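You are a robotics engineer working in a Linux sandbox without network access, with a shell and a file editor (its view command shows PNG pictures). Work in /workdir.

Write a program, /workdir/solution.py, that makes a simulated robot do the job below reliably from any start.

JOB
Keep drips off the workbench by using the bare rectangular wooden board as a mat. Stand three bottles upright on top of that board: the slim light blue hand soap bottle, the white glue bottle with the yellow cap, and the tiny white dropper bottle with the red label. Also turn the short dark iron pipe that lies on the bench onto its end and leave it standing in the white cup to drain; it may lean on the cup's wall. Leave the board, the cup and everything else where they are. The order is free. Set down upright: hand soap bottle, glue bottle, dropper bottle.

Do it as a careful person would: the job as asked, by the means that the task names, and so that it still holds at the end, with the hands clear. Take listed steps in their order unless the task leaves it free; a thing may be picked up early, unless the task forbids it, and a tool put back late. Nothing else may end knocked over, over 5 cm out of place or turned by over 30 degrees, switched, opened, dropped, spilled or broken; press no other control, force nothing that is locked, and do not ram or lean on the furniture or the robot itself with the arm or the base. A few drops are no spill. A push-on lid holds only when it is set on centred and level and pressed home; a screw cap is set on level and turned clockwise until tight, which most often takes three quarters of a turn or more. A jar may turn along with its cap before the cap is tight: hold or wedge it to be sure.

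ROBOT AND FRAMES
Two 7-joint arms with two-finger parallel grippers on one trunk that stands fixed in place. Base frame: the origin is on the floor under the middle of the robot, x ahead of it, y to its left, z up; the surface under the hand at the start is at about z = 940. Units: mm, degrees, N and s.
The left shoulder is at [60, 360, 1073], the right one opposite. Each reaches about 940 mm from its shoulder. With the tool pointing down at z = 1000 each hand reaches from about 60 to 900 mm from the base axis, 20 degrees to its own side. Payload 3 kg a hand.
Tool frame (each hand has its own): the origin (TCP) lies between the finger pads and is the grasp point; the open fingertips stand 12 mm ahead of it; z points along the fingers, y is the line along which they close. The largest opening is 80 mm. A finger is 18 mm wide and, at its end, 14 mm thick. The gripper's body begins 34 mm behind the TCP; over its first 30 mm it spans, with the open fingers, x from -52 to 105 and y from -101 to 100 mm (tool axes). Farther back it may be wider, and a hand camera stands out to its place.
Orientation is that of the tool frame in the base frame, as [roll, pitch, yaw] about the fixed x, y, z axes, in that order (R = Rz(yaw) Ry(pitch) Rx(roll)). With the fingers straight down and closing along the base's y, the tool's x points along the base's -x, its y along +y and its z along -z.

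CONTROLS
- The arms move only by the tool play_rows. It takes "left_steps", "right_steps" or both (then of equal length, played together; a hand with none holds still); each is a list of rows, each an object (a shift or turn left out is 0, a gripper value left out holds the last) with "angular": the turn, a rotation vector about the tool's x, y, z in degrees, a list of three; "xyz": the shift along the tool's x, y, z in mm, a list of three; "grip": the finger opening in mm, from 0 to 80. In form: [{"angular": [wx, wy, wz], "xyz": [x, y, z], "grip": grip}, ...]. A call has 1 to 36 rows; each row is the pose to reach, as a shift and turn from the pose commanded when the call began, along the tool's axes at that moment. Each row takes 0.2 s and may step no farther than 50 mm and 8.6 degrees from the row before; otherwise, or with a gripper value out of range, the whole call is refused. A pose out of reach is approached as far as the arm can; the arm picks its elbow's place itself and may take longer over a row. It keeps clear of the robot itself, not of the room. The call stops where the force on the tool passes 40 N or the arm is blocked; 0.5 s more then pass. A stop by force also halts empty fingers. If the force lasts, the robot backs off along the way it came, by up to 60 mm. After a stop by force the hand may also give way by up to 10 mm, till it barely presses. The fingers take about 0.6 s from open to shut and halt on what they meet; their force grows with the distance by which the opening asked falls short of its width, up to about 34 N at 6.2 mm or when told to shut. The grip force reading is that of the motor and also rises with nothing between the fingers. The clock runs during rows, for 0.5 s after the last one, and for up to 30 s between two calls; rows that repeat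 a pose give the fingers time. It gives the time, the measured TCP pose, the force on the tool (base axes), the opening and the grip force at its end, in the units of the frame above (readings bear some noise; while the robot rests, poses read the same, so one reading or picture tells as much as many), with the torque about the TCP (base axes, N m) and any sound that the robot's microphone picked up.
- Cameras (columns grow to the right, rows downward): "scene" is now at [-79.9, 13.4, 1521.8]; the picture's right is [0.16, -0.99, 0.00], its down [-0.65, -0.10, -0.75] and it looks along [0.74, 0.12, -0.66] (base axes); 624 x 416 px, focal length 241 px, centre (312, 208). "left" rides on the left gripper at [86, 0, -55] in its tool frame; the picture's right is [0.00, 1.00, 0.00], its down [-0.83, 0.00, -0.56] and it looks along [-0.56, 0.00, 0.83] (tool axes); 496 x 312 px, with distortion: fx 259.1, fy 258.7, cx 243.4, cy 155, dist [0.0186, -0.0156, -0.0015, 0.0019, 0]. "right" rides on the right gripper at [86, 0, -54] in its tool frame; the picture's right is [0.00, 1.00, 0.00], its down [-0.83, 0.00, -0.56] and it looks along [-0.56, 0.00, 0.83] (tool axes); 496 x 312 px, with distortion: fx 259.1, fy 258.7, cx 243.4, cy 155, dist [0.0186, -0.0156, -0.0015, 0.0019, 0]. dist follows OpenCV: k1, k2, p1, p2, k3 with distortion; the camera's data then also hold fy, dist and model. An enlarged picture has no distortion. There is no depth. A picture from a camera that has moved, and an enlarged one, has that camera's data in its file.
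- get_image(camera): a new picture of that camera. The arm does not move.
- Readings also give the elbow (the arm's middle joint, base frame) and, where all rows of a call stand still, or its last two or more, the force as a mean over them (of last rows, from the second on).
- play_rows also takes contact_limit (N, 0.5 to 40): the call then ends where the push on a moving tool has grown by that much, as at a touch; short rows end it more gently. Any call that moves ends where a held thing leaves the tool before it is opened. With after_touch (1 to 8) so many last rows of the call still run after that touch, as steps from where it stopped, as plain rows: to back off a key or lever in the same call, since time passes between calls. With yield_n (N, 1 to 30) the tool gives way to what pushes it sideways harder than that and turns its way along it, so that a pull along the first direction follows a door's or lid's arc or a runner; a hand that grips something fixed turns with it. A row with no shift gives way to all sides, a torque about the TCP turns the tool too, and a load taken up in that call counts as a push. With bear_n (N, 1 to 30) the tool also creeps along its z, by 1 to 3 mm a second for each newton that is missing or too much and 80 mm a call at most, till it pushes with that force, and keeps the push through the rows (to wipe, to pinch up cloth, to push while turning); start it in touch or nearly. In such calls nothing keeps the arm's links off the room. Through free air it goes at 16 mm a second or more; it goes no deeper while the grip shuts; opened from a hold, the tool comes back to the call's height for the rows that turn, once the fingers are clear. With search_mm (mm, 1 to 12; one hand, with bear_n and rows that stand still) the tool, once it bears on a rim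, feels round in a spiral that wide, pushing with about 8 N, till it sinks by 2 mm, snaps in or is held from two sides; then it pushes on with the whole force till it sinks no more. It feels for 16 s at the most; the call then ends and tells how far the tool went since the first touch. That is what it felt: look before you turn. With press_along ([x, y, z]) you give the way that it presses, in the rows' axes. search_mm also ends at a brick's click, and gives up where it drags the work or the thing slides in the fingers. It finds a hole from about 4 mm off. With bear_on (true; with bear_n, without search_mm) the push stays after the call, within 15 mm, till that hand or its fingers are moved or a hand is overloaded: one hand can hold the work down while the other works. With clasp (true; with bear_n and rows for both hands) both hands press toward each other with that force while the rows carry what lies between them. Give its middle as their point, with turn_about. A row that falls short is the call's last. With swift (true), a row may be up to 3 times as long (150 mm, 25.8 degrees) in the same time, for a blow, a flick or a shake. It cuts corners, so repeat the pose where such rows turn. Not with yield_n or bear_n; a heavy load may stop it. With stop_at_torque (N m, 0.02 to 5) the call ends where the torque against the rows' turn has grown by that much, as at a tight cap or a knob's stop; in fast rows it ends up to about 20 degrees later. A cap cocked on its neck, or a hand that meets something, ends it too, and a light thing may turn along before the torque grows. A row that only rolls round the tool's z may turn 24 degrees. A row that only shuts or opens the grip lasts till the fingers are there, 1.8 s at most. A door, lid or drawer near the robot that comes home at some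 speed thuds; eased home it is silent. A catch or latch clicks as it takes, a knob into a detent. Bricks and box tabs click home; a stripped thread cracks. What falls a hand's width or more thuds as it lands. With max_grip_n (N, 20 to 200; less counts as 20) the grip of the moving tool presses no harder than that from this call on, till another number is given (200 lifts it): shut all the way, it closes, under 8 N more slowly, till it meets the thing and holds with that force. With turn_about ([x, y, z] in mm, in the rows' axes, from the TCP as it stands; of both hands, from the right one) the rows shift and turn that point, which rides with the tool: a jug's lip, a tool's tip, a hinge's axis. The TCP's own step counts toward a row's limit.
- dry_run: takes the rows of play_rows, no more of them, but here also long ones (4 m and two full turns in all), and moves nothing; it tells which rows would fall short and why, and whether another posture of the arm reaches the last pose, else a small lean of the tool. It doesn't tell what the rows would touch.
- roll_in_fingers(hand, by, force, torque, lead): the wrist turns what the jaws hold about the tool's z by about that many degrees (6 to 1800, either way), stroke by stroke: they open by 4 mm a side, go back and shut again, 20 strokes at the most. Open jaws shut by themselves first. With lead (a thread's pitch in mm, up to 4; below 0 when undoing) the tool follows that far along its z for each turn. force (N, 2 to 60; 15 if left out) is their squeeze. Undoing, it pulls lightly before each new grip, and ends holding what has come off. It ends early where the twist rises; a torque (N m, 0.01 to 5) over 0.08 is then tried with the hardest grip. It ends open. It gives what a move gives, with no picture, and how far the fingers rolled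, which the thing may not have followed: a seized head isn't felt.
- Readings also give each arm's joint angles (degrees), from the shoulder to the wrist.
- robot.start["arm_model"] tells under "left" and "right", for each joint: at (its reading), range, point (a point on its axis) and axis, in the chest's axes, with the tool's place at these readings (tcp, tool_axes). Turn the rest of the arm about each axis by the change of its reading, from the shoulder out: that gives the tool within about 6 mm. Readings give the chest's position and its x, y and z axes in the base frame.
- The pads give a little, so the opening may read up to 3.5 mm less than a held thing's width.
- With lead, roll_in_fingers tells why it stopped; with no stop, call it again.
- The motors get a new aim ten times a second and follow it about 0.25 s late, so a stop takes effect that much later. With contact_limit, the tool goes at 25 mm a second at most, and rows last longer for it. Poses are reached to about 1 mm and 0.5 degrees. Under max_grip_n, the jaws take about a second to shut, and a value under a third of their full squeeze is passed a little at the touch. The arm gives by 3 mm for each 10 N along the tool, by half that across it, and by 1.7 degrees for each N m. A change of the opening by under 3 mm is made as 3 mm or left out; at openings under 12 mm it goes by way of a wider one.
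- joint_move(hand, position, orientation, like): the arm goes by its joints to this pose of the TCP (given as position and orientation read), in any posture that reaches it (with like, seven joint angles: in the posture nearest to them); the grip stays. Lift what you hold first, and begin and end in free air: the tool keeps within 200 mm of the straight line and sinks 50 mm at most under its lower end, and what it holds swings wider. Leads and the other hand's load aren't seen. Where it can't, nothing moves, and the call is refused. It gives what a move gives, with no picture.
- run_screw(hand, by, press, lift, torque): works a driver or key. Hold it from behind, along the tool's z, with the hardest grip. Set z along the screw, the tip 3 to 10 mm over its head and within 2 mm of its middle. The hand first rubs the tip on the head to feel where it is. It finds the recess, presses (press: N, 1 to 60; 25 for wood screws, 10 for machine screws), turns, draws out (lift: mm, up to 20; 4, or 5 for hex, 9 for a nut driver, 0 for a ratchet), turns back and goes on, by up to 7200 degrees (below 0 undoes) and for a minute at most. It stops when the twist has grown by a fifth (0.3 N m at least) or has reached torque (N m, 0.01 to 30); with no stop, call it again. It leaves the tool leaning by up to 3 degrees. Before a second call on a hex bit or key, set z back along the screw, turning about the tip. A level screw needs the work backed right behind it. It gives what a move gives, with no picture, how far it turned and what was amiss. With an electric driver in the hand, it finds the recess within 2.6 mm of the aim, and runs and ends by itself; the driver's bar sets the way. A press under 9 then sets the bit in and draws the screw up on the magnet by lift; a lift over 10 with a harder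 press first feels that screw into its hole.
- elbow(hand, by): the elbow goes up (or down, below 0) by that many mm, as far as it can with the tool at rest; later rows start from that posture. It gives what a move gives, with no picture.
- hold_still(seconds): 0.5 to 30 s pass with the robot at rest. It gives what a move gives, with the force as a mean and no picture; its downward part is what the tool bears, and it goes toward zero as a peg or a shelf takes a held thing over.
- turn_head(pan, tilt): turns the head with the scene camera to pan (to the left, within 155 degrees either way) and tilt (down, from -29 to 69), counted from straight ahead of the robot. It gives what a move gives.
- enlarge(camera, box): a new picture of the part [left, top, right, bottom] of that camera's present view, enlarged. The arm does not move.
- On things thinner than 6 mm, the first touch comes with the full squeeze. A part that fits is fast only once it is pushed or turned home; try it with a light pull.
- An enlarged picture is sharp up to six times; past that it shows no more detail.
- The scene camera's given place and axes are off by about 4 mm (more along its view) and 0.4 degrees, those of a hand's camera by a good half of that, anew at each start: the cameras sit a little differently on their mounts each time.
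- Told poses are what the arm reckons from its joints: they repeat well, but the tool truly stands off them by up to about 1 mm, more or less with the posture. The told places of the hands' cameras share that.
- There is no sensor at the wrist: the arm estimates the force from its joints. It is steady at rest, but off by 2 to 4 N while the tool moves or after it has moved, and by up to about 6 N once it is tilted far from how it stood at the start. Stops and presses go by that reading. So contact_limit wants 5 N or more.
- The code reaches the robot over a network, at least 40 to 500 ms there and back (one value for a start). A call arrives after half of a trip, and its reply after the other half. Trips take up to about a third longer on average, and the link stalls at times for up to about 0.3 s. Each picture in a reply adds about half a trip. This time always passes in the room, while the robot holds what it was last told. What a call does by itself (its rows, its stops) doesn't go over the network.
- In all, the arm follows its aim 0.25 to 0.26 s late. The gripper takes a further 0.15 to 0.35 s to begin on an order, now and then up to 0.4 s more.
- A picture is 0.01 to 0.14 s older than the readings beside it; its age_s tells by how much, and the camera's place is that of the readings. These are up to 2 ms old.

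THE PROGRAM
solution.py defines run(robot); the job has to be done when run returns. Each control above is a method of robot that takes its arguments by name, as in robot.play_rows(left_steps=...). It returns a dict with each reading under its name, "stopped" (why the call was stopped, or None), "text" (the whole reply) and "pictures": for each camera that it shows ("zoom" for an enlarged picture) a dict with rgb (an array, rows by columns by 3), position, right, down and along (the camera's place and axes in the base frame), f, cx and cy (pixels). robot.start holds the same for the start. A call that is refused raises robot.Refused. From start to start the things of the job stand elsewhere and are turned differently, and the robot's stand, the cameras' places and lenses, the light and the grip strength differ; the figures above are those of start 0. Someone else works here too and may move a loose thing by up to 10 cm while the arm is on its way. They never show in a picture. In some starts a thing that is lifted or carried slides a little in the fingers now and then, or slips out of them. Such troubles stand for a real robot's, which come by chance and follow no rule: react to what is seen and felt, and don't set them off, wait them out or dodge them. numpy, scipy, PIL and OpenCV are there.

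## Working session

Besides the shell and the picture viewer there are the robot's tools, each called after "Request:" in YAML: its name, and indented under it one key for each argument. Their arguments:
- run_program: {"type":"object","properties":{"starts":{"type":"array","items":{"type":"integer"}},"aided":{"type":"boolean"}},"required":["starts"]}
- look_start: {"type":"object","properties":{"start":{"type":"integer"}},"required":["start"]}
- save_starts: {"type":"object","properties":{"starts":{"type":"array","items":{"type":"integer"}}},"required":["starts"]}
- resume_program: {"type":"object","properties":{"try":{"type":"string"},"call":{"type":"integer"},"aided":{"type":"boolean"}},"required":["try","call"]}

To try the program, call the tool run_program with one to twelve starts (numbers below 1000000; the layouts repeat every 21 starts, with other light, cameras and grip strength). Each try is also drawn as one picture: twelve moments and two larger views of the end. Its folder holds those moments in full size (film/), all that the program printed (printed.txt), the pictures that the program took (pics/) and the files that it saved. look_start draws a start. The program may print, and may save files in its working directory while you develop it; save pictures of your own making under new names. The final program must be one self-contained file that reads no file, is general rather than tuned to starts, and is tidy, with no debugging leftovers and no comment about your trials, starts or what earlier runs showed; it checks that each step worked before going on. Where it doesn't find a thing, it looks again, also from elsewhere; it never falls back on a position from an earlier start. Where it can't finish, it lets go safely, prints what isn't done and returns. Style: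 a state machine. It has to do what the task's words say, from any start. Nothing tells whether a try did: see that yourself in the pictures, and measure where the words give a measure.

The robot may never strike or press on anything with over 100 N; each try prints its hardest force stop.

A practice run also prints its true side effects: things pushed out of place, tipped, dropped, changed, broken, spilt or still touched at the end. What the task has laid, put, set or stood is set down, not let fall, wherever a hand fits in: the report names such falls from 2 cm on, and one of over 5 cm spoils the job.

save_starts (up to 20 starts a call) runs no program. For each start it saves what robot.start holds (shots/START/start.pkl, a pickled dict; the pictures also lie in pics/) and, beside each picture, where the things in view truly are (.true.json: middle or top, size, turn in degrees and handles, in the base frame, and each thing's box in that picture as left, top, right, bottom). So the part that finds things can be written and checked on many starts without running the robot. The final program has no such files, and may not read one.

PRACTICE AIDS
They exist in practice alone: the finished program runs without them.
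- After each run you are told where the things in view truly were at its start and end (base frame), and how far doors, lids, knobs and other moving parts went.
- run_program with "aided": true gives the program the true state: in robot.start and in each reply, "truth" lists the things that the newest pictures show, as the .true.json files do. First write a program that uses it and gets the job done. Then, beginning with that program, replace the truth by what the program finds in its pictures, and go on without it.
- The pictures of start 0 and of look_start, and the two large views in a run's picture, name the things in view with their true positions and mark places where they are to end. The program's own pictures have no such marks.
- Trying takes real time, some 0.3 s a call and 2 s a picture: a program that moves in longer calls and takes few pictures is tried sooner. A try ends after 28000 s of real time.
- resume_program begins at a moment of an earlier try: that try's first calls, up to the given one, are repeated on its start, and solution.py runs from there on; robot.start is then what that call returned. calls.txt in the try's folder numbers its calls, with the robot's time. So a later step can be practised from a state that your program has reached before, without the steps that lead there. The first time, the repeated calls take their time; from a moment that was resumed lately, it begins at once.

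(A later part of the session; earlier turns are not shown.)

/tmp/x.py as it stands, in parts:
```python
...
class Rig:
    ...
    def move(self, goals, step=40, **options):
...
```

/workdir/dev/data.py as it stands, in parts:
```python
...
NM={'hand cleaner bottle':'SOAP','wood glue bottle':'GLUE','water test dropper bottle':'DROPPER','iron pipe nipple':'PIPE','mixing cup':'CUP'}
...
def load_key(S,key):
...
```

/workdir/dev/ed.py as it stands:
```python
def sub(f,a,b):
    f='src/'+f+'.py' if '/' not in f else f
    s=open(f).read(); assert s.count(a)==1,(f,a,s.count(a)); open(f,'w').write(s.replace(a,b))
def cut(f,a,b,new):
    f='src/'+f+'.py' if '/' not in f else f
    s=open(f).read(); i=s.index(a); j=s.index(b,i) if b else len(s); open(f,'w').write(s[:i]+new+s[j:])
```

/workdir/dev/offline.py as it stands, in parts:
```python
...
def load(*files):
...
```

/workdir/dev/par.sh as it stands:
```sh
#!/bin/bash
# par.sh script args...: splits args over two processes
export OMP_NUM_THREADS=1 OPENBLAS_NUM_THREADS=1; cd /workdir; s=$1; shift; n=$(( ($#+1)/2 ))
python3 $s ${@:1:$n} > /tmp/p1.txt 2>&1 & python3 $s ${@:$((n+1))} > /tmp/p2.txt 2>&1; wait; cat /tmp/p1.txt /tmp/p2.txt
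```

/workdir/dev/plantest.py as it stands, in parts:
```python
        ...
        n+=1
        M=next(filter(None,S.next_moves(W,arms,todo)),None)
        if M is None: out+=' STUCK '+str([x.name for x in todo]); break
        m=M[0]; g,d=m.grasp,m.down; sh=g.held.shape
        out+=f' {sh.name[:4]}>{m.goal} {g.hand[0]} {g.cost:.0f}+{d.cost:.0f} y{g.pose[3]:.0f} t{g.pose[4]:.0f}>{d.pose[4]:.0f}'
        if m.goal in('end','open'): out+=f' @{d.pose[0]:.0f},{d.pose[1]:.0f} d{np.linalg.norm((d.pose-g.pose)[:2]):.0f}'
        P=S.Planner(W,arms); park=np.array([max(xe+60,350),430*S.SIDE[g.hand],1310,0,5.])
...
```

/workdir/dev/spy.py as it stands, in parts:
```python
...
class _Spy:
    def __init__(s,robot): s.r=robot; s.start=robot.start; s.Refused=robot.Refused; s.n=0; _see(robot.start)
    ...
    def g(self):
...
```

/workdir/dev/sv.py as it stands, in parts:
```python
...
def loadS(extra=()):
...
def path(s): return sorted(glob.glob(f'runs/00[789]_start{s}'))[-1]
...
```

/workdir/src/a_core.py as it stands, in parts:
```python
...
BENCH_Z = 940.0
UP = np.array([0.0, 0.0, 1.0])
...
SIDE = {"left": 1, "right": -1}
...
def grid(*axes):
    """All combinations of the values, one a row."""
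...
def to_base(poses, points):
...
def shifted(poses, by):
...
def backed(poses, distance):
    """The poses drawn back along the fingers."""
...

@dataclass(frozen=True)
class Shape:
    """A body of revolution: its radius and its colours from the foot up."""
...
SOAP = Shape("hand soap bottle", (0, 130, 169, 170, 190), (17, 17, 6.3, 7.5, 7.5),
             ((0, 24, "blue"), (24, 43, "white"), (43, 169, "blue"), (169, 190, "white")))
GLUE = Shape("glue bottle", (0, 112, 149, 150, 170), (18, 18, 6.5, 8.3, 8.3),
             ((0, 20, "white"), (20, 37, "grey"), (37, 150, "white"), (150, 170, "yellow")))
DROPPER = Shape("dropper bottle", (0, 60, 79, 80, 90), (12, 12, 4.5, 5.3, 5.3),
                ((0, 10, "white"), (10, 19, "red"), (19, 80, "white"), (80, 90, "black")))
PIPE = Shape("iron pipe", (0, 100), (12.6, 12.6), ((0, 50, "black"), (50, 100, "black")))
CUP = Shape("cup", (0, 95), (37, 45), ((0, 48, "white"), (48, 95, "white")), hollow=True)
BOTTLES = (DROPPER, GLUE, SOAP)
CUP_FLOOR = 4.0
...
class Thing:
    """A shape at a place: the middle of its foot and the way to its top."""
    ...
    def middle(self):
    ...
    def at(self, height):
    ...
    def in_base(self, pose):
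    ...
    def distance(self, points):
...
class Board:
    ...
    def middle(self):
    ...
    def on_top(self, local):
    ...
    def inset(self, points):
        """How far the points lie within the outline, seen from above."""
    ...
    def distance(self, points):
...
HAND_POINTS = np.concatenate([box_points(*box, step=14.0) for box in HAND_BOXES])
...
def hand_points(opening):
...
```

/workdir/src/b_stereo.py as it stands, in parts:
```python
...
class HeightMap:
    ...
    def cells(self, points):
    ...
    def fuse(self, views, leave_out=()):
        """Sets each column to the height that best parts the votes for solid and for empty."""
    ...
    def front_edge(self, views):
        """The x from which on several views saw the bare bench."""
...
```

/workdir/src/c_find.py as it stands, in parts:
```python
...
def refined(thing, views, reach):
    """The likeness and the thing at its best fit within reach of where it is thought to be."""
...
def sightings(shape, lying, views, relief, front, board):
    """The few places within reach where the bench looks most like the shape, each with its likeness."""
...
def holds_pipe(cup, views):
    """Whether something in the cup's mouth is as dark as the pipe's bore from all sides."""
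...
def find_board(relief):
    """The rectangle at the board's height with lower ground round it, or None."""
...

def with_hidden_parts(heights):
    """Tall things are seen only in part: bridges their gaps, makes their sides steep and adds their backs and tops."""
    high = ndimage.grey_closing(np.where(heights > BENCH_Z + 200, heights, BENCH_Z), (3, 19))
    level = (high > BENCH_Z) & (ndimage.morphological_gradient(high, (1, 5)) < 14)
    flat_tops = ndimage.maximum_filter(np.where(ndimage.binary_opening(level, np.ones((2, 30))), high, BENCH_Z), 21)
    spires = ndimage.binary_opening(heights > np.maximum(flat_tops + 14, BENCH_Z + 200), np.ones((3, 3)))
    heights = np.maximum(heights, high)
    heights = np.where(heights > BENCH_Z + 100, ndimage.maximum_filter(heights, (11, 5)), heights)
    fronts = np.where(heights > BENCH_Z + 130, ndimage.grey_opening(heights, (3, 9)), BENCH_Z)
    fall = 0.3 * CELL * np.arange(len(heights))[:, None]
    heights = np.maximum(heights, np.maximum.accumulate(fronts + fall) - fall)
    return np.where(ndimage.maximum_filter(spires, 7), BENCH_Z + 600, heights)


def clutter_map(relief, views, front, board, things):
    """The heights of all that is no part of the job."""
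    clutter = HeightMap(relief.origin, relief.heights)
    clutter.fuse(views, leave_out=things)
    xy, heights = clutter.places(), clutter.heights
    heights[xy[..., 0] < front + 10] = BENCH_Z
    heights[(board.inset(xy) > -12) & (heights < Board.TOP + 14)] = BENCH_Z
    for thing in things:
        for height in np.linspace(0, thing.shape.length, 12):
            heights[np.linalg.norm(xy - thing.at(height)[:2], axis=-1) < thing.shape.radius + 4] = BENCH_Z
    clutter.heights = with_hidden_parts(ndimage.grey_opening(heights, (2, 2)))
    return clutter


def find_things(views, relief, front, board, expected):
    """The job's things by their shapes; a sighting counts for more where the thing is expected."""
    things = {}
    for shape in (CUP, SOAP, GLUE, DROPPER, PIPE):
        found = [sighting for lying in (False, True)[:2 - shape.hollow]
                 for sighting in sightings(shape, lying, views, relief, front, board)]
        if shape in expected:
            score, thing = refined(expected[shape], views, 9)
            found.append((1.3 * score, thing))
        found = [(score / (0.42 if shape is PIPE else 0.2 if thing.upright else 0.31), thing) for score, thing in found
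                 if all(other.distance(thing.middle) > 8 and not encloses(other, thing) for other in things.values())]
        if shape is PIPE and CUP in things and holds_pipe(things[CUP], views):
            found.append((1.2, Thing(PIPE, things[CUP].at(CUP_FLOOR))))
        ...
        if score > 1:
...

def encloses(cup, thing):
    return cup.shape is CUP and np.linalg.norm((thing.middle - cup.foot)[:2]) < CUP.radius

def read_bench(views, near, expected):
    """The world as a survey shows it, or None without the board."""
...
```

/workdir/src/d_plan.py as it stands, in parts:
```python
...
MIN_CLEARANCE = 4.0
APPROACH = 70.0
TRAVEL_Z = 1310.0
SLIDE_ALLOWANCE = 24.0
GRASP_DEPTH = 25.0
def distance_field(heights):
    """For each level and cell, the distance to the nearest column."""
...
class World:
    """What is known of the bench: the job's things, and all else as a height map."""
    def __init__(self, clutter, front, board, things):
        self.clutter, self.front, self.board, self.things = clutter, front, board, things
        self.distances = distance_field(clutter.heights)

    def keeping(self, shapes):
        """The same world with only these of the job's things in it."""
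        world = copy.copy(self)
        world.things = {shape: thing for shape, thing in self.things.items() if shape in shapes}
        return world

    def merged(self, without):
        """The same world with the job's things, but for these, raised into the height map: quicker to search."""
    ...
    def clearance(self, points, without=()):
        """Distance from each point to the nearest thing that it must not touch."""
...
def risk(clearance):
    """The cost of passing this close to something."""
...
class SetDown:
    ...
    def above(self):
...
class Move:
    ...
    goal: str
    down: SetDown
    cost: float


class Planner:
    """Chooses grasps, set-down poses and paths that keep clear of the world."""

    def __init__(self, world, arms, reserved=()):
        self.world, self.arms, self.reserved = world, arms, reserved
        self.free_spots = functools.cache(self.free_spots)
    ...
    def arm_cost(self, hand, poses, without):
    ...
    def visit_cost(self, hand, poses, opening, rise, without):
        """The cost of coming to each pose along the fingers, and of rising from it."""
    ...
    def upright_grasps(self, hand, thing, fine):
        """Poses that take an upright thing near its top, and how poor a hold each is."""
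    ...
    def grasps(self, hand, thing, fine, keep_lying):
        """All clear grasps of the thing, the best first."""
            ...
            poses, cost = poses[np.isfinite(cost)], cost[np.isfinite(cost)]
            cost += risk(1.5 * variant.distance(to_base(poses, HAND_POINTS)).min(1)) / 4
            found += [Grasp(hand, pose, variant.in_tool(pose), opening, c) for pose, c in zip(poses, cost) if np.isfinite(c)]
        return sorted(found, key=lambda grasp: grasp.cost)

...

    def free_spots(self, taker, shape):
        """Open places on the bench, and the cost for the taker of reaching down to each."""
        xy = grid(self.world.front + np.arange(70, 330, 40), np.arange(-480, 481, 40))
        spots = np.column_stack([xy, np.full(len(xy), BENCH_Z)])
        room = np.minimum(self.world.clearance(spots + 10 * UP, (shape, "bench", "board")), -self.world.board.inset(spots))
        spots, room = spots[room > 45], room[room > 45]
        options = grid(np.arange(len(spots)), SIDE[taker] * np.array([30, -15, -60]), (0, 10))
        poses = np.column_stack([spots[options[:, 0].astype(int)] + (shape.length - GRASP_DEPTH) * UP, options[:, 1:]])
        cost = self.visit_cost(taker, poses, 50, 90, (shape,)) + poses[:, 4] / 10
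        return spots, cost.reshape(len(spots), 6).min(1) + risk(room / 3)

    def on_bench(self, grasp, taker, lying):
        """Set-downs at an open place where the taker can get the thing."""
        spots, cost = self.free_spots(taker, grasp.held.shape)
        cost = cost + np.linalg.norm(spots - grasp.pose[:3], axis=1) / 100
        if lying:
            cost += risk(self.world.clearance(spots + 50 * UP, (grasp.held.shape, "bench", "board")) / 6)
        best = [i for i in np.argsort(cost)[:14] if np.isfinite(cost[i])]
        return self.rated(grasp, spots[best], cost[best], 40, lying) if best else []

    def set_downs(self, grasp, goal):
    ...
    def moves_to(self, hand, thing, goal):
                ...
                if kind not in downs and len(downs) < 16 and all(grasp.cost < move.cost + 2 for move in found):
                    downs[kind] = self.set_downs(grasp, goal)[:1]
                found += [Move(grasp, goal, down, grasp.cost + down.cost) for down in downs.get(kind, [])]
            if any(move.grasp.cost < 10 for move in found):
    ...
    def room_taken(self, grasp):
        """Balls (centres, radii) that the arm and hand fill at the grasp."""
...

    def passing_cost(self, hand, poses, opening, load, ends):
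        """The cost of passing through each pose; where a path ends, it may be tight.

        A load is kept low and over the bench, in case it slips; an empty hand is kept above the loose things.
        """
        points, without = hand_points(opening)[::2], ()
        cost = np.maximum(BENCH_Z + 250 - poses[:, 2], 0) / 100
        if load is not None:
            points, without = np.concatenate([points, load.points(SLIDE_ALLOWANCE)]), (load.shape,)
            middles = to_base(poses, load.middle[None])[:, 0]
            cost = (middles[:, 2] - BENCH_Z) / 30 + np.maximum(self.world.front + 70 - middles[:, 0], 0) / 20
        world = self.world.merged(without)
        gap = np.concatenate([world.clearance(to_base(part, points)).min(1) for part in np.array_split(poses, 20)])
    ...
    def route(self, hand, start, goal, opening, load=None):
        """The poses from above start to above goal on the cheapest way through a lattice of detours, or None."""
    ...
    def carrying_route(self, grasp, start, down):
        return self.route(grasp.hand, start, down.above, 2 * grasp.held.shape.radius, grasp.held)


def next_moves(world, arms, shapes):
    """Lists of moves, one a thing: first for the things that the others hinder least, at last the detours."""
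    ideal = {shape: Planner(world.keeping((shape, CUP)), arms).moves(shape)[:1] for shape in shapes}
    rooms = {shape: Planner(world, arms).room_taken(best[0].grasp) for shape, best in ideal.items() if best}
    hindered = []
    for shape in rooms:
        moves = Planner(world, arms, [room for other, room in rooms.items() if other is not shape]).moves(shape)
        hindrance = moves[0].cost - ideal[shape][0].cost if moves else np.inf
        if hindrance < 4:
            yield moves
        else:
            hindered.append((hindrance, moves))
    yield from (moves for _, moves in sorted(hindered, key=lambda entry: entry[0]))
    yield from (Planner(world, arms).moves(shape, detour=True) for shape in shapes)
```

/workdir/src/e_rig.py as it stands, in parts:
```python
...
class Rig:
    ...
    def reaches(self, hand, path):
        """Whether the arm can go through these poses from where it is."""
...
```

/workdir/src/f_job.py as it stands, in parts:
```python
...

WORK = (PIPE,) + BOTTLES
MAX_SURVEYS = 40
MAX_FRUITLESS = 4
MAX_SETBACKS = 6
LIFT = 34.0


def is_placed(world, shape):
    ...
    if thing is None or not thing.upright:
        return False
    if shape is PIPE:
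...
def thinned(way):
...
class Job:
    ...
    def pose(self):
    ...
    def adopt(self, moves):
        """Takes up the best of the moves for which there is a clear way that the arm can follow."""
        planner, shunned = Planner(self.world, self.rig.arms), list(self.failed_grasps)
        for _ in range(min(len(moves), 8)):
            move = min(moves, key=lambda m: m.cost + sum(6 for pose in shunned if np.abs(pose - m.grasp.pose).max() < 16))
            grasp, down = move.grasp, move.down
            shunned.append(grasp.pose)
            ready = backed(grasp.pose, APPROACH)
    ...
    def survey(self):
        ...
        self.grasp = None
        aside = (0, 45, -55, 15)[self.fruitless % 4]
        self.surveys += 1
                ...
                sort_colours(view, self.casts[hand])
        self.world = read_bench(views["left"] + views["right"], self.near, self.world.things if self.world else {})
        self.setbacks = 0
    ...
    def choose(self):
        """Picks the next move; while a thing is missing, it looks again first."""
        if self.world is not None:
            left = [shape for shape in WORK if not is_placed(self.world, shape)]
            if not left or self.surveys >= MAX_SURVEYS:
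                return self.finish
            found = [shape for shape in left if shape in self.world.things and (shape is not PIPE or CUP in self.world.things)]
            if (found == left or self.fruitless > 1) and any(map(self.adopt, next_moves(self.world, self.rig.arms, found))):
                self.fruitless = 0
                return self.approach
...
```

```bash
cd /workdir; export OMP_NUM_THREADS=1 OPENBLAS_NUM_THREADS=1; PYTHONPATH=dev python3 - <<'E'
from ed import *
# order and shunning
cut('d_plan','def next_moves',None,'''def next_moves(world, arms, shapes, shunned):
    """Lists of moves, one a thing: first for the things that the others hinder little, at last the detours.

    The pipe has to cross the bench, which is easiest over the empty board: it goes first, or else what is near it.
    """
    if PIPE in shapes:
        shapes = sorted(shapes, key=lambda shape: world.things[shape].distance(world.things[PIPE].middle))
    ideal = {shape: Planner(world.keeping((shape, CUP)), arms).moves(shape)[:1] for shape in shapes}
    rooms = {shape: Planner(world, arms).room_taken(best[0].grasp) for shape, best in ideal.items() if best}
    hindered = []
    for shape in rooms:
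        moves = Planner(world, arms, shunned, [room for other, room in rooms.items() if other is not shape]).moves(shape)
        hindrance = moves[0].cost - ideal[shape][0].cost if moves else np.inf
        if hindrance < (8 if PIPE in shapes else 4):
            yield moves
        else:
            hindered.append((hindrance, moves))
    yield from (moves for _, moves in sorted(hindered, key=lambda entry: entry[0]))
    yield from (Planner(world, arms, shunned).moves(shape, detour=True) for shape in shapes)

''')
sub('d_plan','''    def __init__(self, world, arms, reserved=()):
        self.world, self.arms, self.reserved = world, arms, reserved''','''    def __init__(self, world, arms, shunned=(), reserved=()):
        self.world, self.arms, self.shunned, self.reserved = world, arms, shunned, reserved''')
sub('d_plan','''            cost += risk(1.5 * variant.distance(to_base(poses, HAND_POINTS)).min(1)) / 4
''','''            cost += risk(1.5 * variant.distance(to_base(poses, HAND_POINTS)).min(1)) / 4
            cost += dislike(poses, self.shunned)
''')
sub('d_plan','''@dataclass
class Grasp:''','''def dislike(poses, shunned):
    """The cost of trying poses again that are like ones that failed."""
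    return sum(8 * (np.abs(poses - pose).max(-1) < 12) for pose in shunned)


@dataclass
class Grasp:''')
sub('f_job','''planner, shunned = Planner(self.world, self.rig.arms), list(self.failed_grasps)''','''planner, tried = Planner(self.world, self.rig.arms), []''')
sub('f_job','''            move = min(moves, key=lambda m: m.cost + sum(6 for pose in shunned if np.abs(pose - m.grasp.pose).max() < 16))
            grasp, down = move.grasp, move.down
            shunned.append(grasp.pose)''','''            move = min(moves, key=lambda move: move.cost + dislike(move.grasp.pose, tried))
            grasp, down = move.grasp, move.down
            tried.append(grasp.pose)''')
sub('f_job','''            if (found == left or self.fruitless > 1) and any(map(self.adopt, next_moves(self.world, self.rig.arms, found))):
''','''            options = next_moves(self.world, self.rig.arms, found, self.failed_grasps)
            if (found == left or self.fruitless > 1) and any(map(self.adopt, options)):
''')
# drop risk
sub('d_plan','''        A load is kept low and over the bench, in case it slips; an empty hand is kept above the loose things.
''','''        A load is kept low and over open ground, in case it slips; an empty hand is kept above the loose things.
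''')
sub('d_plan','''        if load is not None:
            points, without = np.concatenate([points, load.points(SLIDE_ALLOWANCE)]), (load.shape,)
            middles = to_base(poses, load.middle[None])[:, 0]
            cost = (middles[:, 2] - BENCH_Z) / 30 + np.maximum(self.world.front + 70 - middles[:, 0], 0) / 20
''','''        if load is not None:
            points, without = np.concatenate([points, load.points(SLIDE_ALLOWANCE)]), (load.shape,)
            cost = self.fall_cost(to_base(poses, load.middle[None])[:, 0], load.shape)
''')
sub('d_plan','''    def passing_cost(self''','''    def fall_cost(self, middles, shape):
        """How bad a fall from each place would be: from high up, beside other things or at the bench's edge."""
        ground = np.where(self.world.board.inset(middles) > 0, Board.TOP, BENCH_Z)
        landings = np.column_stack([middles[:, :2], np.full(len(middles), BENCH_Z + 60)])
        room = self.world.clearance(landings, (shape, "bench", "board"))
        from_edge = middles[:, 0] - self.world.front
        return (middles[:, 2] - ground) / 25 + 8 * np.exp(-room / 50) + np.maximum(90 - from_edge, 0) ** 2 / 600

    def passing_cost(self''')
# bare places
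cut('c_find','def find_things','def encloses','''def find_things(views, relief, front, board, before):
    """The job's things by their shapes.

    A sighting counts for more where the thing was left before; a faint one will do where the bench was bare before.
    """
    things = {}
    for shape in (CUP, SOAP, GLUE, DROPPER, PIPE):
        found = [sighting for lying in (False, True)[:2 - shape.hollow]
                 for sighting in sightings(shape, lying, views, relief, front, board)]
        if before and shape in before.things:
            score, thing = refined(before.things[shape], views, 9)
            found.append((1.3 * score, thing))
        found = [(score / (0.42 if shape is PIPE else 0.2 if thing.upright else 0.31), thing) for score, thing in found
                 if all(other.distance(thing.middle) > 8 and not encloses(other, thing) for other in things.values())]
        if shape is PIPE and CUP in things and holds_pipe(things[CUP], views):
            found.append((1.2, Thing(PIPE, things[CUP].at(CUP_FLOOR))))
        if before and all(score <= 1 for score, _ in found):
            found = [(score * (1 + before.was_bare(thing) ** 2), thing) for score, thing in found]
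        score, thing = max(found, key=lambda sighting: sighting[0], default=(0, None))
        if score > 1:
            things[shape] = thing
    return things


''')
cut('c_find','def read_bench',None,'''def read_bench(views, near, before):
    """The world as a survey shows it, or None without the board; before is the world known so far, if any."""
    relief = HeightMap(np.array([near, -700.0]), np.zeros((170, 350), np.float32))
    relief.fuse(views)
    front, board = relief.front_edge(views), find_board(relief)
    if board is None:
        return None
    things = find_things(views, relief, front, board, before)
    world = World(clutter_map(relief, views, front, board, things.values()), front, board, things)
    if before and len(things) < len(WORK) + 1:
        world.bare = before.bare
    return world

''')
sub('a_core','BOTTLES = (DROPPER, GLUE, SOAP)','WORK = (PIPE, DROPPER, GLUE, SOAP)')
sub('f_job','WORK = (PIPE,) + BOTTLES\n','')
sub('f_job','self.near, self.world.things if self.world else {})','self.near, self.world)')
sub('d_plan','''        self.distances = distance_field(clutter.heights)

''','''        self.distances = distance_field(clutter.heights)
        self.bare = clutter.heights < BENCH_Z + 10

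    def was_bare(self, thing):
        """The share of the thing's place that was free of clutter when all the job's things were last seen."""
        return self.bare[self.clutter.cells(thing.at(np.linspace(5, thing.shape.length - 5, 10)))].mean()

''')
sub('dev/plantest.py','S.next_moves(W,arms,todo)','S.next_moves(W,arms,todo,())')
sub('dev/plantest.py',"""            q4=arms""","""            if m.goal=='cup':
                M_=np.array([g.held.in_base(p).foot for p in r2]); k=np.abs(M_[:,1]-W.board.centre[1]).argmin(); out+=f' X{M_[k,0]-W.board.centre[0]:.0f},{M_[k,2]-940:.0f}'
            q4=arms""")
E
grep -n BOTTLES src/*.py dev/spy.py; time dev/par.sh dev/plantest.py s0 s1 s2 s3 s4 s5 s6 s7 s8 s9 s10 s11 s12 s13 s14 s15 s16 s17 s18 s19 s20 | sed 's/>board//g; s/ y-\?[0-9]*//g'
```

```text
s0: iron>end l 9+13 t-35>55 @695,123 d186 h46 q44| iron>cup r 6+15 t10>10 h154 X-7,94| drop l 2+1 t0>-0 h94| glue r 2+2 t10>10 h94| hand l 6+5 t40>40 h94| 36s
s1: iron>end l 20+8 t25>-65 @626,115 d196 h152 q36| iron>cup r 3+14 t0>-0 h154 X-10,94 q44| drop l 2+1 t0>-0 h94| glue r 2+2 t0>-0 h94| hand l 4+5 t10>10 h78| 39s
s2: iron>end l 9+6 t-45>45 @629,125 d64 h46| iron>cup r 3+14 t0>0 h154 X-17,94| drop l 3+1 t10>10 h94| glue r 2+2 t10>10 h94| hand l 3+3 t20>20 h94| 31s
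s3: iron>end l 9+6 t-45>45 @625,119 d56 h51| iron>cup r 3+14 t0>0 h154 X-51,94| drop l 3+1 t0>-0 h94| glue r 3+2 t10>10 h94| hand l 4+3 t20>20 h94| 31s
s4: iron>end l 11+11 t25>-65 @630,155 d199 h46 q42| iron>cup r 5+15 t10>10 h154 X-40,94| drop l 2+1 t0>-0 h94| glue r 16+3 t-75>-75 h154 q44| STUCK ['hand soap bottle'] 34s
s5: iron>end l 9+16 t-45>45 @680,-197 d467 h89| iron>cup r 3+14 t0>0 h154 X-89,34| drop l 2+1 t10>10 h94| glue r 3+2 t20>20 h94| hand l 3+3 t40>40 h78| 23s
s6: iron>end l 11+7 t-45>45 @621,119 d43 h54| iron>cup r 3+14 t0>0 h154 X-3,94 q44| drop l 2+2 t0>-0 h94| glue r 2+2 t0>-0 h94| hand l 3+3 t20>20 h94| 35s
s7: iron>end l 9+9 t-45>45 @630,164 d122 h63| iron>cup r 5+15 t10>10 h154 X-27,94| glue r 3+2 t10>10 h94| hand l 2+2 t10>10 h94| drop l 5+6 t40>40 h194| 27s
s8: iron>end l 10+6 t30>-60 @630,115 d55 h46| iron>cup r 3+14 t0>-0 h154 X-15,94| glue r 2+1 t0>-0 h94| hand l 2+2 t10>10 h94| drop l 3+4 t30>30 h94| 33s
s9: iron>end l 10+9 t-35>55 @678,125 d69 h42| iron>cup r 4+15 t10>10 h154 X8,94| glue r 2+2 t10>10 h94| hand l 3+4 t30>30 h94| drop l 5+6 t50>50 h94 q37| 24s
s10: iron>end l 9+9 t-35>55 @706,-80 d360 h87| iron>cup r 2+14 t0>0 h154 X88,34| drop l 12+1 t25>25 h94| glue r 4+1 t10>10 h94| hand l 2+3 t10>10 h94| 38s
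s11: iron>end l 9+8 t30>-60 @677,115 d138 h120| iron>cup r 4+15 t10>10 h154 X-12,94| drop l 2+1 t0>-0 h94| glue r 3+2 t20>20 h94| hand l 15+4 t45>45 h94| 42s
s12: drop l 5+2 t-10>-10 h94| hand l 2+3 t0>-0 h94| iron>end l 18+13 t20>-70 @321,204 d99 h74| iron>cup l 4+18 t0>0 h154 X-63,94| glue r 7+4 t20>20 h94| 45s
s13: drop l 3+2 t10>10 h94| hand l 2+3 t10>10 h94| iron>end r 19+11 t20>-70 @629,-444 d610 h85 q43| iron>cup r 3+14 t0>-0 h154 X-18,154| glue r 11+5 t-65>-65 h154 q43| 36s
s14: iron>end l 9+7 t30>-60 @629,75 d223 h47| iron>cup r 2+14 t0>-0 h154 X-12,94| drop l 2+1 t0>-0 h94 q44| glue r 2+2 t0>-0 h114| hand l 4+3 t40>40 h78| 31s
s15: iron>end l 9+8 t-45>45 @663,122 d94 h46 q38| iron>cup r 4+15 t10>10 h154 X-8,94| drop l 3+2 t20>20 h94| glue r 3+2 t-10>-10 h94| hand l 4+3 t40>40 h78| 30s
s16: iron>end l 9+6 t-45>45 @627,125 d61 h46| iron>cup r 3+14 t0>0 h154 X20,94 q43| drop l 3+1 t10>10 h94| glue r 2+1 t10>10 h94| hand l 4+5 t40>40 h94| 31s
s17: hand l 3+3 t20>20 h94| iron>end l 12+15 t15>-75 @714,-240 d341 NOROUTE(True, False, True)| iron>cup r 2+14 t0>0 h154 X20,34| drop l 2+3 t10>10 h154 q41| glue r 4+3 t20>20 h94| 28s
s18: iron>end l 10+6 t30>-60 @630,115 d50 h46| iron>cup r 3+14 t0>0 h154 X21,94| drop l 3+2 t0>-0 h94| glue r 5+2 t10>10 h94| hand l 3+3 t20>20 h78| 32s
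s19: hand l 2+1 t0>-0 h94| iron>end l 18+9 t25>-65 @480,116 d260 h114| iron>cup r 3+14 t0>-0 h154 X-31,94| drop l 2+1 t0>-0 h94| glue r 3+4 t20>20 h94| 32s
s20: iron>end l 9+6 t30>-60 @677,75 d60 h44| iron>cup r 4+14 t0>-0 h154 X3,94 q43| glue r 2+1 t10>10 h94| hand l 3+2 t30>30 h94| drop l 6+8 t40>40 h174 q37| 26s
real	5m52.067s
user	11m19.044s
sys	0m2.872s
```

```bash
cd /workdir; export OMP_NUM_THREADS=1 OPENBLAS_NUM_THREADS=1; cat > dev/t5.py <<'E'
import sys; sys.path.insert(0,'dev')
from world import *
S=loadS(); np.set_printoptions(precision=0,suppress=True,linewidth=200)
def boxd(t,P):
    a=np.radians(t['yaw']); R=np.array([[np.cos(a),np.sin(a),0],[-np.sin(a),np.cos(a),0],[0,0,1]])
    lo,hi=t['foot_top_z']; c=np.r_[t['centre'][:2],(lo+hi)/2]; h=np.r_[np.array(t['size'][:2])/2,(hi-lo)/2]
    if any(k in t['name'] for k in ('can','bottle','torch')):
        q=np.stack([np.linalg.norm((P-c)[...,:2],axis=-1)-h[1],np.abs(P[...,2]-c[2])-h[2]],-1)
    else: q=np.abs((P-c)@R.T)-h
    return np.linalg.norm(np.maximum(q,0),axis=-1)+np.minimum(q.max(-1),0)
def true_gap(T,P):
    return np.min([boxd(t,P) for n,t in T.items() if t.get('size') and 'foot_top_z' in t and n not in NM and n!='sample board'],0)
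if __name__=='__main__':
  for key in sys.argv[1:]:
    W,arms,near,T=world(S,key,key[0]!='s'); W=W.keeping((S.SOAP,)); P=S.Planner(W,arms); th=W.things[S.SOAP]
    poses,cost=P.upright_grasps('left',th,True); arm=P.arm_cost('left',poses,(S.SOAP,)); ok=np.isfinite(arm); poses,cost,arm=poses[ok],cost[ok],arm[ok]
    loc=S.hand_points(38.2); st=np.stack([poses,S.backed(poses,35),S.shifted(poses,45*S.UP)],1); X=S.to_base(st,loc)
    g=W.clearance(X,(S.SOAP,)).min((1,2)); tg=true_gap(T,X).min((1,2))
    print(key,len(poses))
    for order in (-g,-tg):
        for i in np.argsort(order)[:5]: print('  ',poses[i],'hold',cost[i].round(),'arm',arm[i].round(),'map',g[i].round(1),'true',tg[i].round(1))
        print()
E
python3 dev/t5.py s4 013_start25:6 010_start4:6
```

```text
s4 1965
   [ 928.  374. 1119.  -38.   40.] hold 11.0 arm 3.0 map 4.0 true 7.0
   [ 928.  374. 1112.  -38.   40.] hold 10.0 arm 2.0 map 4.0 true 3.5
   [ 928.  366. 1119.   30.   70.] hold 14.0 arm 2.0 map 0.0 true -49.3
   [ 928.  366. 1119.   30.   75.] hold 14.0 arm 3.0 map 0.0 true -49.0
   [ 928.  366. 1119.   30.   80.] hold 15.0 arm 7.0 map 0.0 true -48.9

   [ 932.  372. 1119.  -45.   45.] hold 8.0 arm 4.0 map 0.0 true 9.3
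   [ 932.  372. 1119.  -45.   50.] hold 8.0 arm 2.0 map 0.0 true 9.2
   [ 932.  373. 1119.  -52.   55.] hold 9.0 arm 8.0 map 0.0 true 8.8
   [ 932.  372. 1119.  -45.   55.] hold 9.0 arm 2.0 map 0.0 true 8.8
   [ 934.  370. 1119.  -52.   55.] hold 5.0 arm 10.0 map 0.0 true 8.6

013_start25:6 1940
   [ 929.  372. 1119.  -15.   65.] hold 13.0 arm 2.0 map 4.0 true 2.4
   [ 930.  374. 1119.  -30.   35.] hold 11.0 arm 4.0 map 4.0 true 3.4
   [ 930.  374. 1119.  -30.   40.] hold 11.0 arm 1.0 map 4.0 true 5.5
   [ 930.  374. 1119.  -30.   45.] hold 11.0 arm 1.0 map 4.0 true 6.2
   [ 930.  374. 1119.  -30.   50.] hold 12.0 arm 1.0 map 4.0 true 6.6

   [ 930.  374. 1119.  -30.   50.] hold 12.0 arm 1.0 map 4.0 true 6.6
   [ 933.  372. 1119.  -30.   60.] hold 9.0 arm 2.0 map 4.0 true 6.5
   [ 933.  372. 1119.  -30.   50.] hold 8.0 arm 1.0 map 4.0 true 6.5
   [ 933.  372. 1119.  -30.   55.] hold 9.0 arm 1.0 map 4.0 true 6.5
   [ 930.  374. 1119.  -30.   45.] hold 11.0 arm 1.0 map 4.0 true 6.2

010_start4:6 1960
   [ 928.  374. 1119.  -38.   40.] hold 11.0 arm 3.0 map 4.0 true -1.0
   [ 928.  374. 1119.  -30.   35.] hold 11.0 arm 3.0 map 4.0 true 3.8
   [ 928.  374. 1119.  -30.   40.] hold 11.0 arm 1.0 map 4.0 true 4.9
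   [ 928.  374. 1119.  -30.   45.] hold 11.0 arm 1.0 map 4.0 true 5.2
   [ 928.  374. 1119.  -30.   50.] hold 12.0 arm 1.0 map 4.0 true 5.6

   [ 931.  372. 1119.  -30.   50.] hold 8.0 arm 1.0 map 0.0 true 6.5
   [ 931.  372. 1119.  -30.   55.] hold 9.0 arm 1.0 map 0.0 true 6.5
   [ 931.  372. 1119.  -30.   60.] hold 9.0 arm 2.0 map 0.0 true 6.0
   [ 931.  372. 1119.  -30.   45.] hold 8.0 arm 1.0 map 0.0 true 5.7
   [ 928.  374. 1119.  -30.   50.] hold 12.0 arm 1.0 map 4.0 true 5.6
```

```bash
cd /workdir; export OMP_NUM_THREADS=1 OPENBLAS_NUM_THREADS=1; cat > dev/t6.py <<'E'
import sys; sys.path.insert(0,'dev')
from t5 import *
src=open('src/c_find.py').read(); i=src.index('def with_hidden_parts'); j=src.index('def clutter_map')
for key in sys.argv[1:]:
    V,T,near,b,th,casts=load_key(S,key); arms=world(S,key)[1]
    relief=S.HeightMap(np.array([near,-700.]),np.zeros((170,350),'f4')); relief.fuse(V); fr=relief.front_edge(V)
    S.with_hidden_parts=lambda h:h
    C=S.clutter_map(relief,V,fr,b,list(th.values())); raw=C.heights
    for size in ('(1, 1)','(11, 1)','(11, 3)','(11, 5)'):
        exec(src[i:j].replace('(11, 5)',size),S.__dict__)
        W=S.World(S.HeightMap(C.origin,S.with_hidden_parts(raw)),fr,b,{S.SOAP:th[S.SOAP]})
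        G=S.Planner(W,arms).grasps('left',th[S.SOAP],True,False)
        o=f'{key} {size} n={len(G)}'
        for g in G[:3]:
            X=S.to_base(np.array([g.pose,S.backed(g.pose,15),S.backed(g.pose,35),S.shifted(g.pose,45*S.UP)]),S.hand_points(g.opening))
            o+=f' {g.pose[2:]} c{g.cost:.0f} true {true_gap(T,X).min():.0f}'
        print(o,flush=True)
E
dev/par.sh dev/t6.py s4 013_start25:6 010_start4:6 011_start25:4
```

```text
s4 (1, 1) n=9 [1105.  -30.   45.] c24 true -2 [1112.  -30.   50.] c25 true 3 [1112.  -30.   55.] c25 true 2
s4 (11, 1) n=9 [1105.  -30.   45.] c24 true -2 [1112.  -30.   50.] c25 true 3 [1112.  -30.   55.] c25 true 2
s4 (11, 3) n=0
s4 (11, 5) n=0
013_start25:6 (1, 1) n=51 [1105.  -30.   50.] c17 true -2 [1112.  -30.   55.] c19 true 2 [1112.  -30.   50.] c19 true 3
013_start25:6 (11, 1) n=42 [1112.  -30.   55.] c19 true 2 [1112.  -30.   50.] c19 true 3 [1105.  -30.   45.] c20 true -2
013_start25:6 (11, 3) n=42 [1112.  -30.   55.] c19 true 2 [1112.  -30.   50.] c19 true 3 [1105.  -30.   45.] c20 true -2
013_start25:6 (11, 5) n=39 [1112.  -30.   55.] c19 true 2 [1112.  -30.   50.] c19 true 3 [1105.  -30.   45.] c20 true -2
010_start4:6 (1, 1) n=9 [1105.  -30.   45.] c24 true -2 [1112.  -30.   50.] c25 true 2 [1112.  -30.   55.] c25 true 2
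010_start4:6 (11, 1) n=8 [1112.  -30.   50.] c25 true 2 [1112.  -30.   55.] c25 true 2 [1112.  -30.   45.] c26 true 2
010_start4:6 (11, 3) n=6 [1112.  -30.   45.] c26 true 2 [1119.  -30.   50.] c26 true 6 [1119.  -30.   55.] c27 true 5
010_start4:6 (11, 5) n=6 [1112.  -30.   45.] c26 true 2 [1119.  -30.   50.] c26 true 6 [1119.  -30.   55.] c27 true 5
011_start25:4 (1, 1) n=77 [1105.  -30.   50.] c17 true -2 [1112.  -22.   50.] c18 true 1 [1112.  -30.   50.] c18 true 3
011_start25:4 (11, 1) n=68 [1112.  -22.   50.] c18 true 1 [1112.  -30.   50.] c18 true 3 [1112.  -22.   55.] c19 true 2
011_start25:4 (11, 3) n=66 [1112.  -22.   50.] c18 true 1 [1112.  -30.   50.] c18 true 3 [1112.  -22.   55.] c19 true 2
011_start25:4 (11, 5) n=66 [1112.  -22.   50.] c18 true 1 [1112.  -30.   50.] c18 true 3 [1112.  -22.   55.] c19 true 2
```

```bash
cd /workdir; export OMP_NUM_THREADS=1 OPENBLAS_NUM_THREADS=1; PYTHONPATH=dev python3 - <<'E'
from ed import *
sub('c_find','(11, 5)','(11, 3)')
sub('d_plan','''    def merged(self''','''    def slimmed(self):
        """The same world with the clutter a little thinner, for a thing that is too hemmed in to get at otherwise."""
        world = copy.copy(self)
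        world.clutter = HeightMap(self.clutter.origin, ndimage.grey_erosion(self.clutter.heights, (3, 3)))
        world.distances = distance_field(world.clutter.heights)
        return world

    def merged(self''')
cut('d_plan','    def free_spots','    def on_bench','''    def free_spots(self, taker, shape):
        """Open places on the bench or the board, and the cost for the taker of reaching down to each."""
        board = self.world.board
        spots = grid(self.world.front + np.arange(70, 330, 40), np.arange(-480, 481, 40), [BENCH_Z])
        spots = np.concatenate([spots, board.on_top(grid((-65, -30, 30, 65), (-35, 0, 35)))])
        raised = spots[:, 2] > BENCH_Z
        room = np.minimum(self.world.clearance(spots + 10 * UP, (shape, "bench", "board")),
                          np.where(raised, 60, -board.inset(spots)))
        usable = (room > 45) & (spots[:, 0] >= self.world.front + 70)
        spots, room = spots[usable], room[usable]
        options = grid(np.arange(len(spots)), SIDE[taker] * np.array([30, -15, -60]), (0, 10))
        tops = spots[options[:, 0].astype(int)] + (shape.length - GRASP_DEPTH) * UP
        cost = self.visit_cost(taker, np.column_stack([tops, options[:, 1:]]), 50, 90, (shape,)) + options[:, 2] / 10
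        return spots, cost.reshape(len(spots), 6).min(1) + risk(room / 3)

''')
sub('d_plan','''            cost += risk(self.world.clearance(spots + 50 * UP, (grasp.held.shape, "bench", "board")) / 6)
''','''            cost += risk(self.world.clearance(spots + 50 * UP, (grasp.held.shape, "bench", "board")) / 6)
            cost[spots[:, 2] > BENCH_Z] = np.inf
''')
sub('d_plan','cost = cost + np.linalg.norm(spots - grasp.pose[:3], axis=1) / 100','cost = cost + np.linalg.norm(spots - grasp.pose[:3], axis=1) / 70')
sub('f_job','''        if self.world is not None:
            left =''','''        if self.world is not None:
            if self.fruitless > 2:
                self.world = self.world.slimmed()
            left =''')
sub('f_job','MAX_FRUITLESS = 4','MAX_FRUITLESS = 5')
sub('f_job','aside = (0, 45, -55, 15)[self.fruitless % 4]','aside = (0, 45, -55, 15, -25)[self.fruitless % 5]')
sub('dev/plantest.py',"if M is None: out+=","if M is None: W=W.slimmed(); out+=' SLIM'; M=next(filter(None,S.next_moves(W,arms,todo,())),None)\n        if M is None: out+=")
sub('dev/plantest.py',"out+=f' @{d.pose[0]:.0f},{d.pose[1]:.0f} d","out+=f' @{d.pose[0]:.0f},{d.pose[1]:.0f},{g.held.in_base(d.pose).foot[2]:.0f} d")
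E
time REDO=1 dev/par.sh dev/plantest.py s1 s4 s5 s10 s11 s12 s13 s17 s19 s9 | sed 's/>board//g; s/ y-\?[0-9]*//g'
```

```text
s1: iron>end l 20+8 t25>-65 @626,115,940 d196 h152 q36| iron>cup r 3+14 t0>-0 h154 X-10,94 q44| drop l 2+1 t0>-0 h94| glue r 2+2 t0>-0 h94| hand l 4+5 t10>10 h94| 39s
s4: iron>end l 10+10 t25>-65 @656,55,978 d271 h81| iron>cup r 2+14 t0>0 h152 X-45,92| drop l 2+1 t0>-0 h94| glue r 16+3 t-75>-75 h154 q44| SLIM hand l 22+3 t55>55 h78| 41s
s5: iron>end l 9+10 t-45>45 @738,14,978 d251 h86| iron>cup r 3+15 t10>10 h152 X-44,92| drop l 2+1 t10>10 h94| glue r 3+2 t20>20 h94| hand l 3+3 t40>40 h78| 27s
s10: iron>end l 9+10 t-35>55 @706,-80,940 d360 h87| iron>cup r 2+14 t0>0 h154 X88,34| drop l 12+1 t25>25 h94| glue r 4+1 t10>10 h94| hand l 2+3 t10>10 h94| 42s
s11: iron>end l 9+8 t30>-60 @677,115,940 d138 h120| iron>cup r 4+15 t10>10 h154 X-12,94| drop l 2+1 t0>-0 h94| glue r 3+2 t20>20 h94| hand l 15+4 t45>45 h94| 46s
s12: drop l 5+2 t-10>-10 h94| hand l 2+3 t0>-0 h94| iron>end l 17+13 t-20>70 @409,91,978 d115 h86| iron>cup r 3+17 t-10>-10 h152 X-3,152| glue r 7+4 t20>20 h94| 53s
s13: drop l 3+2 t10>10 h94| hand l 2+3 t10>10 h94| iron>end l 12+11 t15>-75 @680,51,978 d115 h80| iron>cup r 3+14 t0>-0 h152 X47,132| glue r 11+5 t-65>-65 h154 q43| 45s
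s17: hand l 3+2 t20>20 h94| iron>end l 12+11 t15>-75 @691,-83,978 d214 h239 q42| iron>cup r 3+14 t0>0 h152 X-4,92| drop l 2+3 t10>10 h154 q41| glue r 4+3 t20>20 h94| 33s
s19: hand l 2+1 t0>-0 h94| iron>end l 18+10 t25>-65 @480,116,940 d260 h114| iron>cup r 3+14 t0>-0 h154 X-31,94| drop l 2+1 t0>-0 h94| glue r 3+4 t20>20 h94| 36s
s9: iron>end l 10+8 t-35>55 @688,-4,978 d167 h81| iron>cup r 2+14 t0>0 h152 X3,92| glue r 2+2 t10>10 h94| hand l 3+4 t30>30 h94| drop l 5+6 t50>50 h94 q37| 28s
real	3m30.770s
user	6m55.470s
sys	0m1.132s
```

```bash
cd /workdir; export OMP_NUM_THREADS=1 OPENBLAS_NUM_THREADS=1; PYTHONPATH=dev python3 - <<'E'
from ed import *
sub('d_plan','''                    downs[kind] = self.set_downs(grasp, goal)[:1]
''','''                    downs[kind] = spread_out(self.set_downs(grasp, goal))
''')
sub('d_plan','''@dataclass
class Move:''','''def spread_out(downs):
    """The best few of the set-downs, no two of them alike."""
    kept = []
    for down in downs:
        if len(kept) < 4 and all(np.abs(down.pose - other.pose).max() > 70 for other in kept):
            kept.append(down)
    return kept


@dataclass
class Move:''')
sub('d_plan','''    down: SetDown
    cost: float

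''','''    down: SetDown
    cost: float

    @property
    def poses(self):
        return np.r_[self.grasp.pose, self.down.pose]

''')
sub('d_plan','''        return self.route(grasp.hand, start, down.above, 2 * grasp.held.shape.radius, grasp.held)
''','''        return self.route(grasp.hand, start, down.above, 2 * grasp.held.shape.radius, grasp.held)

    def carried(self, moves):
        """Yields the best few moves with their carrying routes; a route that has to go high counts against its move."""
        tried, routed = [], []
        for _ in range(min(len(moves), 10)):
            move = min(moves, key=lambda move: move.cost + dislike(move.poses, tried, 40))
            tried.append(move.poses)
            way = self.carrying_route(move.grasp, shifted(move.grasp.pose, LIFT * UP), move.down)
            if way:
                hop = max(pose[2] for pose in way) - max(move.grasp.pose[2] + LIFT, move.down.above[2])
                if hop < 45 and not routed:
                    yield move, way
                else:
                    routed.append((move.cost + hop / 15, move, way))
        yield from (entry[1:] for entry in sorted(routed, key=lambda entry: entry[0]))
''')
sub('d_plan','''def dislike(poses, shunned):
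    """The cost of trying poses again that are like ones that failed."""
    return sum(8 * (np.abs(poses - pose).max(-1) < 12) for pose in shunned)''','''def dislike(poses, tried, alike):
    """The cost of poses that differ by less than alike from ones that have been tried."""
    return sum(8 * (np.abs(poses - pose).max(-1) < alike) for pose in tried)''')
sub('d_plan','dislike(poses, self.shunned)','dislike(poses, self.shunned, 12)')
sub('d_plan','APPROACH = 70.0\n','APPROACH = 70.0\nLIFT = 34.0\n')
sub('f_job','LIFT = 34.0\n','')
cut('f_job','        planner, tried =','        return False','''        planner = Planner(self.world, self.rig.arms)
        for move, way_over in planner.carried(moves):
            grasp, down = move.grasp, move.down
            ready = backed(grasp.pose, APPROACH)
            way_in = planner.route(grasp.hand, self.rig.poses[grasp.hand], ready, grasp.opening)
            if way_in and self.rig.reaches(grasp.hand, thinned(way_in) + [ready, grasp.pose] + thinned(way_over)
                                           + [down.pose, backed(down.pose, APPROACH)]):
                self.grasp, self.down, self.goal, self.way_in, self.way_over = grasp, down, move.goal, way_in, way_over
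                return True
''')
s=open('dev/plantest.py').read()
s=s.replace("M=next(filter(None,S.next_moves(W,arms,todo,())),None)","M=next((x for ms in S.next_moves(W,arms,todo,()) for x in S.Planner(W,arms).carried(ms)),None)")
open('dev/plantest.py','w').write(s)
E
time dev/par.sh dev/plantest.py s1 s7 s11 s12 s13 s17 s19 s20 | sed 's/>board//g; s/ y-\?[0-9]*//g'
```

```text
s1: iron>end l 19+10 t-25>65 @645,-52,978 d306 h91 q44| iron>cup r 2+14 t0>0 h152 X4,92| drop l 2+1 t0>-0 h94| glue r 2+2 t0>-0 h94| hand l 4+5 t10>10 h94| 45s
s7: iron>end l 9+9 t-45>45 @656,43,978 d216 h86| iron>cup r 2+14 t0>-0 h152 X-21,92| glue r 3+2 t10>10 h94| hand l 2+2 t10>10 h94| drop l 5+6 t40>40 h194| 34s
s11: iron>end l 9+8 t30>-60 @677,115,940 d138 h120| iron>cup r 4+15 t10>10 h154 X-12,94| drop l 2+1 t0>-0 h94| glue r 3+2 t20>20 h94| hand l 15+4 t45>45 h94| 46s
s12: drop l 5+2 t-10>-10 h94| hand l 2+3 t0>-0 h94| iron>end l 17+13 t-20>70 @409,91,978 d115 h86| iron>cup r 3+17 t-10>-10 h152 X-3,152| glue r 7+4 t20>20 h94| 57s
s13: drop l 3+2 t10>10 h94| hand l 2+3 t10>10 h94| iron>end l 12+11 t15>-75 @680,51,978 d115 h80| iron>cup r 3+14 t0>-0 h152 X47,132| glue r 11+5 t-65>-65 h154 q43| 49s
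s17: hand l 3+2 t20>20 h94| iron>end l 12+11 t15>-75 @691,-83,978 d214 h239 q42| iron>cup r 3+14 t0>0 h152 X-4,92| drop l 2+3 t10>10 h134| glue r 4+3 t20>20 h94| 44s
s19: hand l 2+1 t0>-0 h94| iron>end l 18+10 t25>-65 @480,116,940 d260 h114| iron>cup r 3+14 t0>-0 h154 X-31,94| drop l 2+1 t0>-0 h94| glue r 3+4 t20>20 h94| 38s
s20: iron>end l 9+6 t30>-60 @677,75,940 d60 h44| iron>cup r 4+14 t0>-0 h154 X3,94 q43| glue r 2+1 t10>10 h94| hand l 3+2 t30>30 h94| drop l 6+8 t40>40 h174 q37| 35s
real	3m2.747s
user	5m44.497s
sys	0m1.561s
```

```bash
cd /workdir; export OMP_NUM_THREADS=1 OPENBLAS_NUM_THREADS=1; PYTHONPATH=dev python3 - <<'E'
from ed import *
sub('d_plan','''    The pipe has to cross the bench, which is easiest over the empty board: it goes first, or else what is near it.
    """
    if PIPE in shapes:
        shapes = sorted(shapes, key=lambda shape: world.things[shape].distance(world.things[PIPE].middle))
''','''    Short things are easier to carry before tall ones stand on the board: the first shape leads, then those near it.
    """
    shapes = sorted(shapes, key=lambda shape: world.things[shape].distance(world.things[shapes[0]].middle))
''')
E
cat > dev/t7.py <<'E'
import sys; sys.path.insert(0,'dev')
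from world import *
S=loadS(); np.set_printoptions(precision=0,suppress=True,linewidth=200)
W,arms,near,T=world(S,'s17'); todo=list(S.WORK)
m,way=next(x for ms in S.next_moves(W,arms,todo,()) for x in S.Planner(W,arms).carried(ms))
W.things[S.SOAP]=m.grasp.held.in_base(m.down.pose); print({k.name[:4]:v.middle for k,v in W.things.items()},W.board.centre,W.board.yaw)
P=S.Planner(W,arms); ms=P.moves(S.PIPE); print(len(ms))
seen=[]
for m in ms:
    if any(np.abs(m.poses-p).max()<30 for p in seen): continue
    seen.append(m.poses); way=P.carrying_route(m.grasp,S.shifted(m.grasp.pose,[0,0,34]),m.down)
    print(m.grasp.hand,m.grasp.pose,m.down.pose,round(m.cost),way and round(max(p[2] for p in way)))
    if len(seen)>14: break
E
python3 dev/t7.py
```

```text
{'hand': array([ 676.,   13., 1073.]), 'glue': array([ 804., -524., 1025.]), 'drop': array([631., 216., 985.]), 'iron': array([846.,  76., 953.]), 'cup': array([ 701., -491.,  988.])} [698. -51.] -98.0
76
left [827.  82. 956. -17.  15.] [ 691.  -83. 1048. -150.  -75.] 24 1250
left [827.  82. 956. -17.  15.] [ 714. -240. 1010. -180.  -75.] 29 None
left [ 827.   82.  956. -197.  -15.] [ 686. -118. 1048.   45.   75.] 30 1230
left [827.  82. 956. -17.  15.] [ 677. -316. 1010.  105.  -75.] 32 None
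left [827.  82. 956. -17.  15.] [ 675. -318. 1010. -210.  -75.] 33 1210
left [ 813.   86.  957. -197.  -20.] [ 675. -237. 1025.  -45.   70.] 42 1291
left [ 813.   86.  957. -197.  -20.] [ 754. -239. 1025.  -15.   70.] 43 1271
left [ 813.   86.  957. -197.  -20.] [ 676. -316. 1025.  -60.   70.] 44 1271
```

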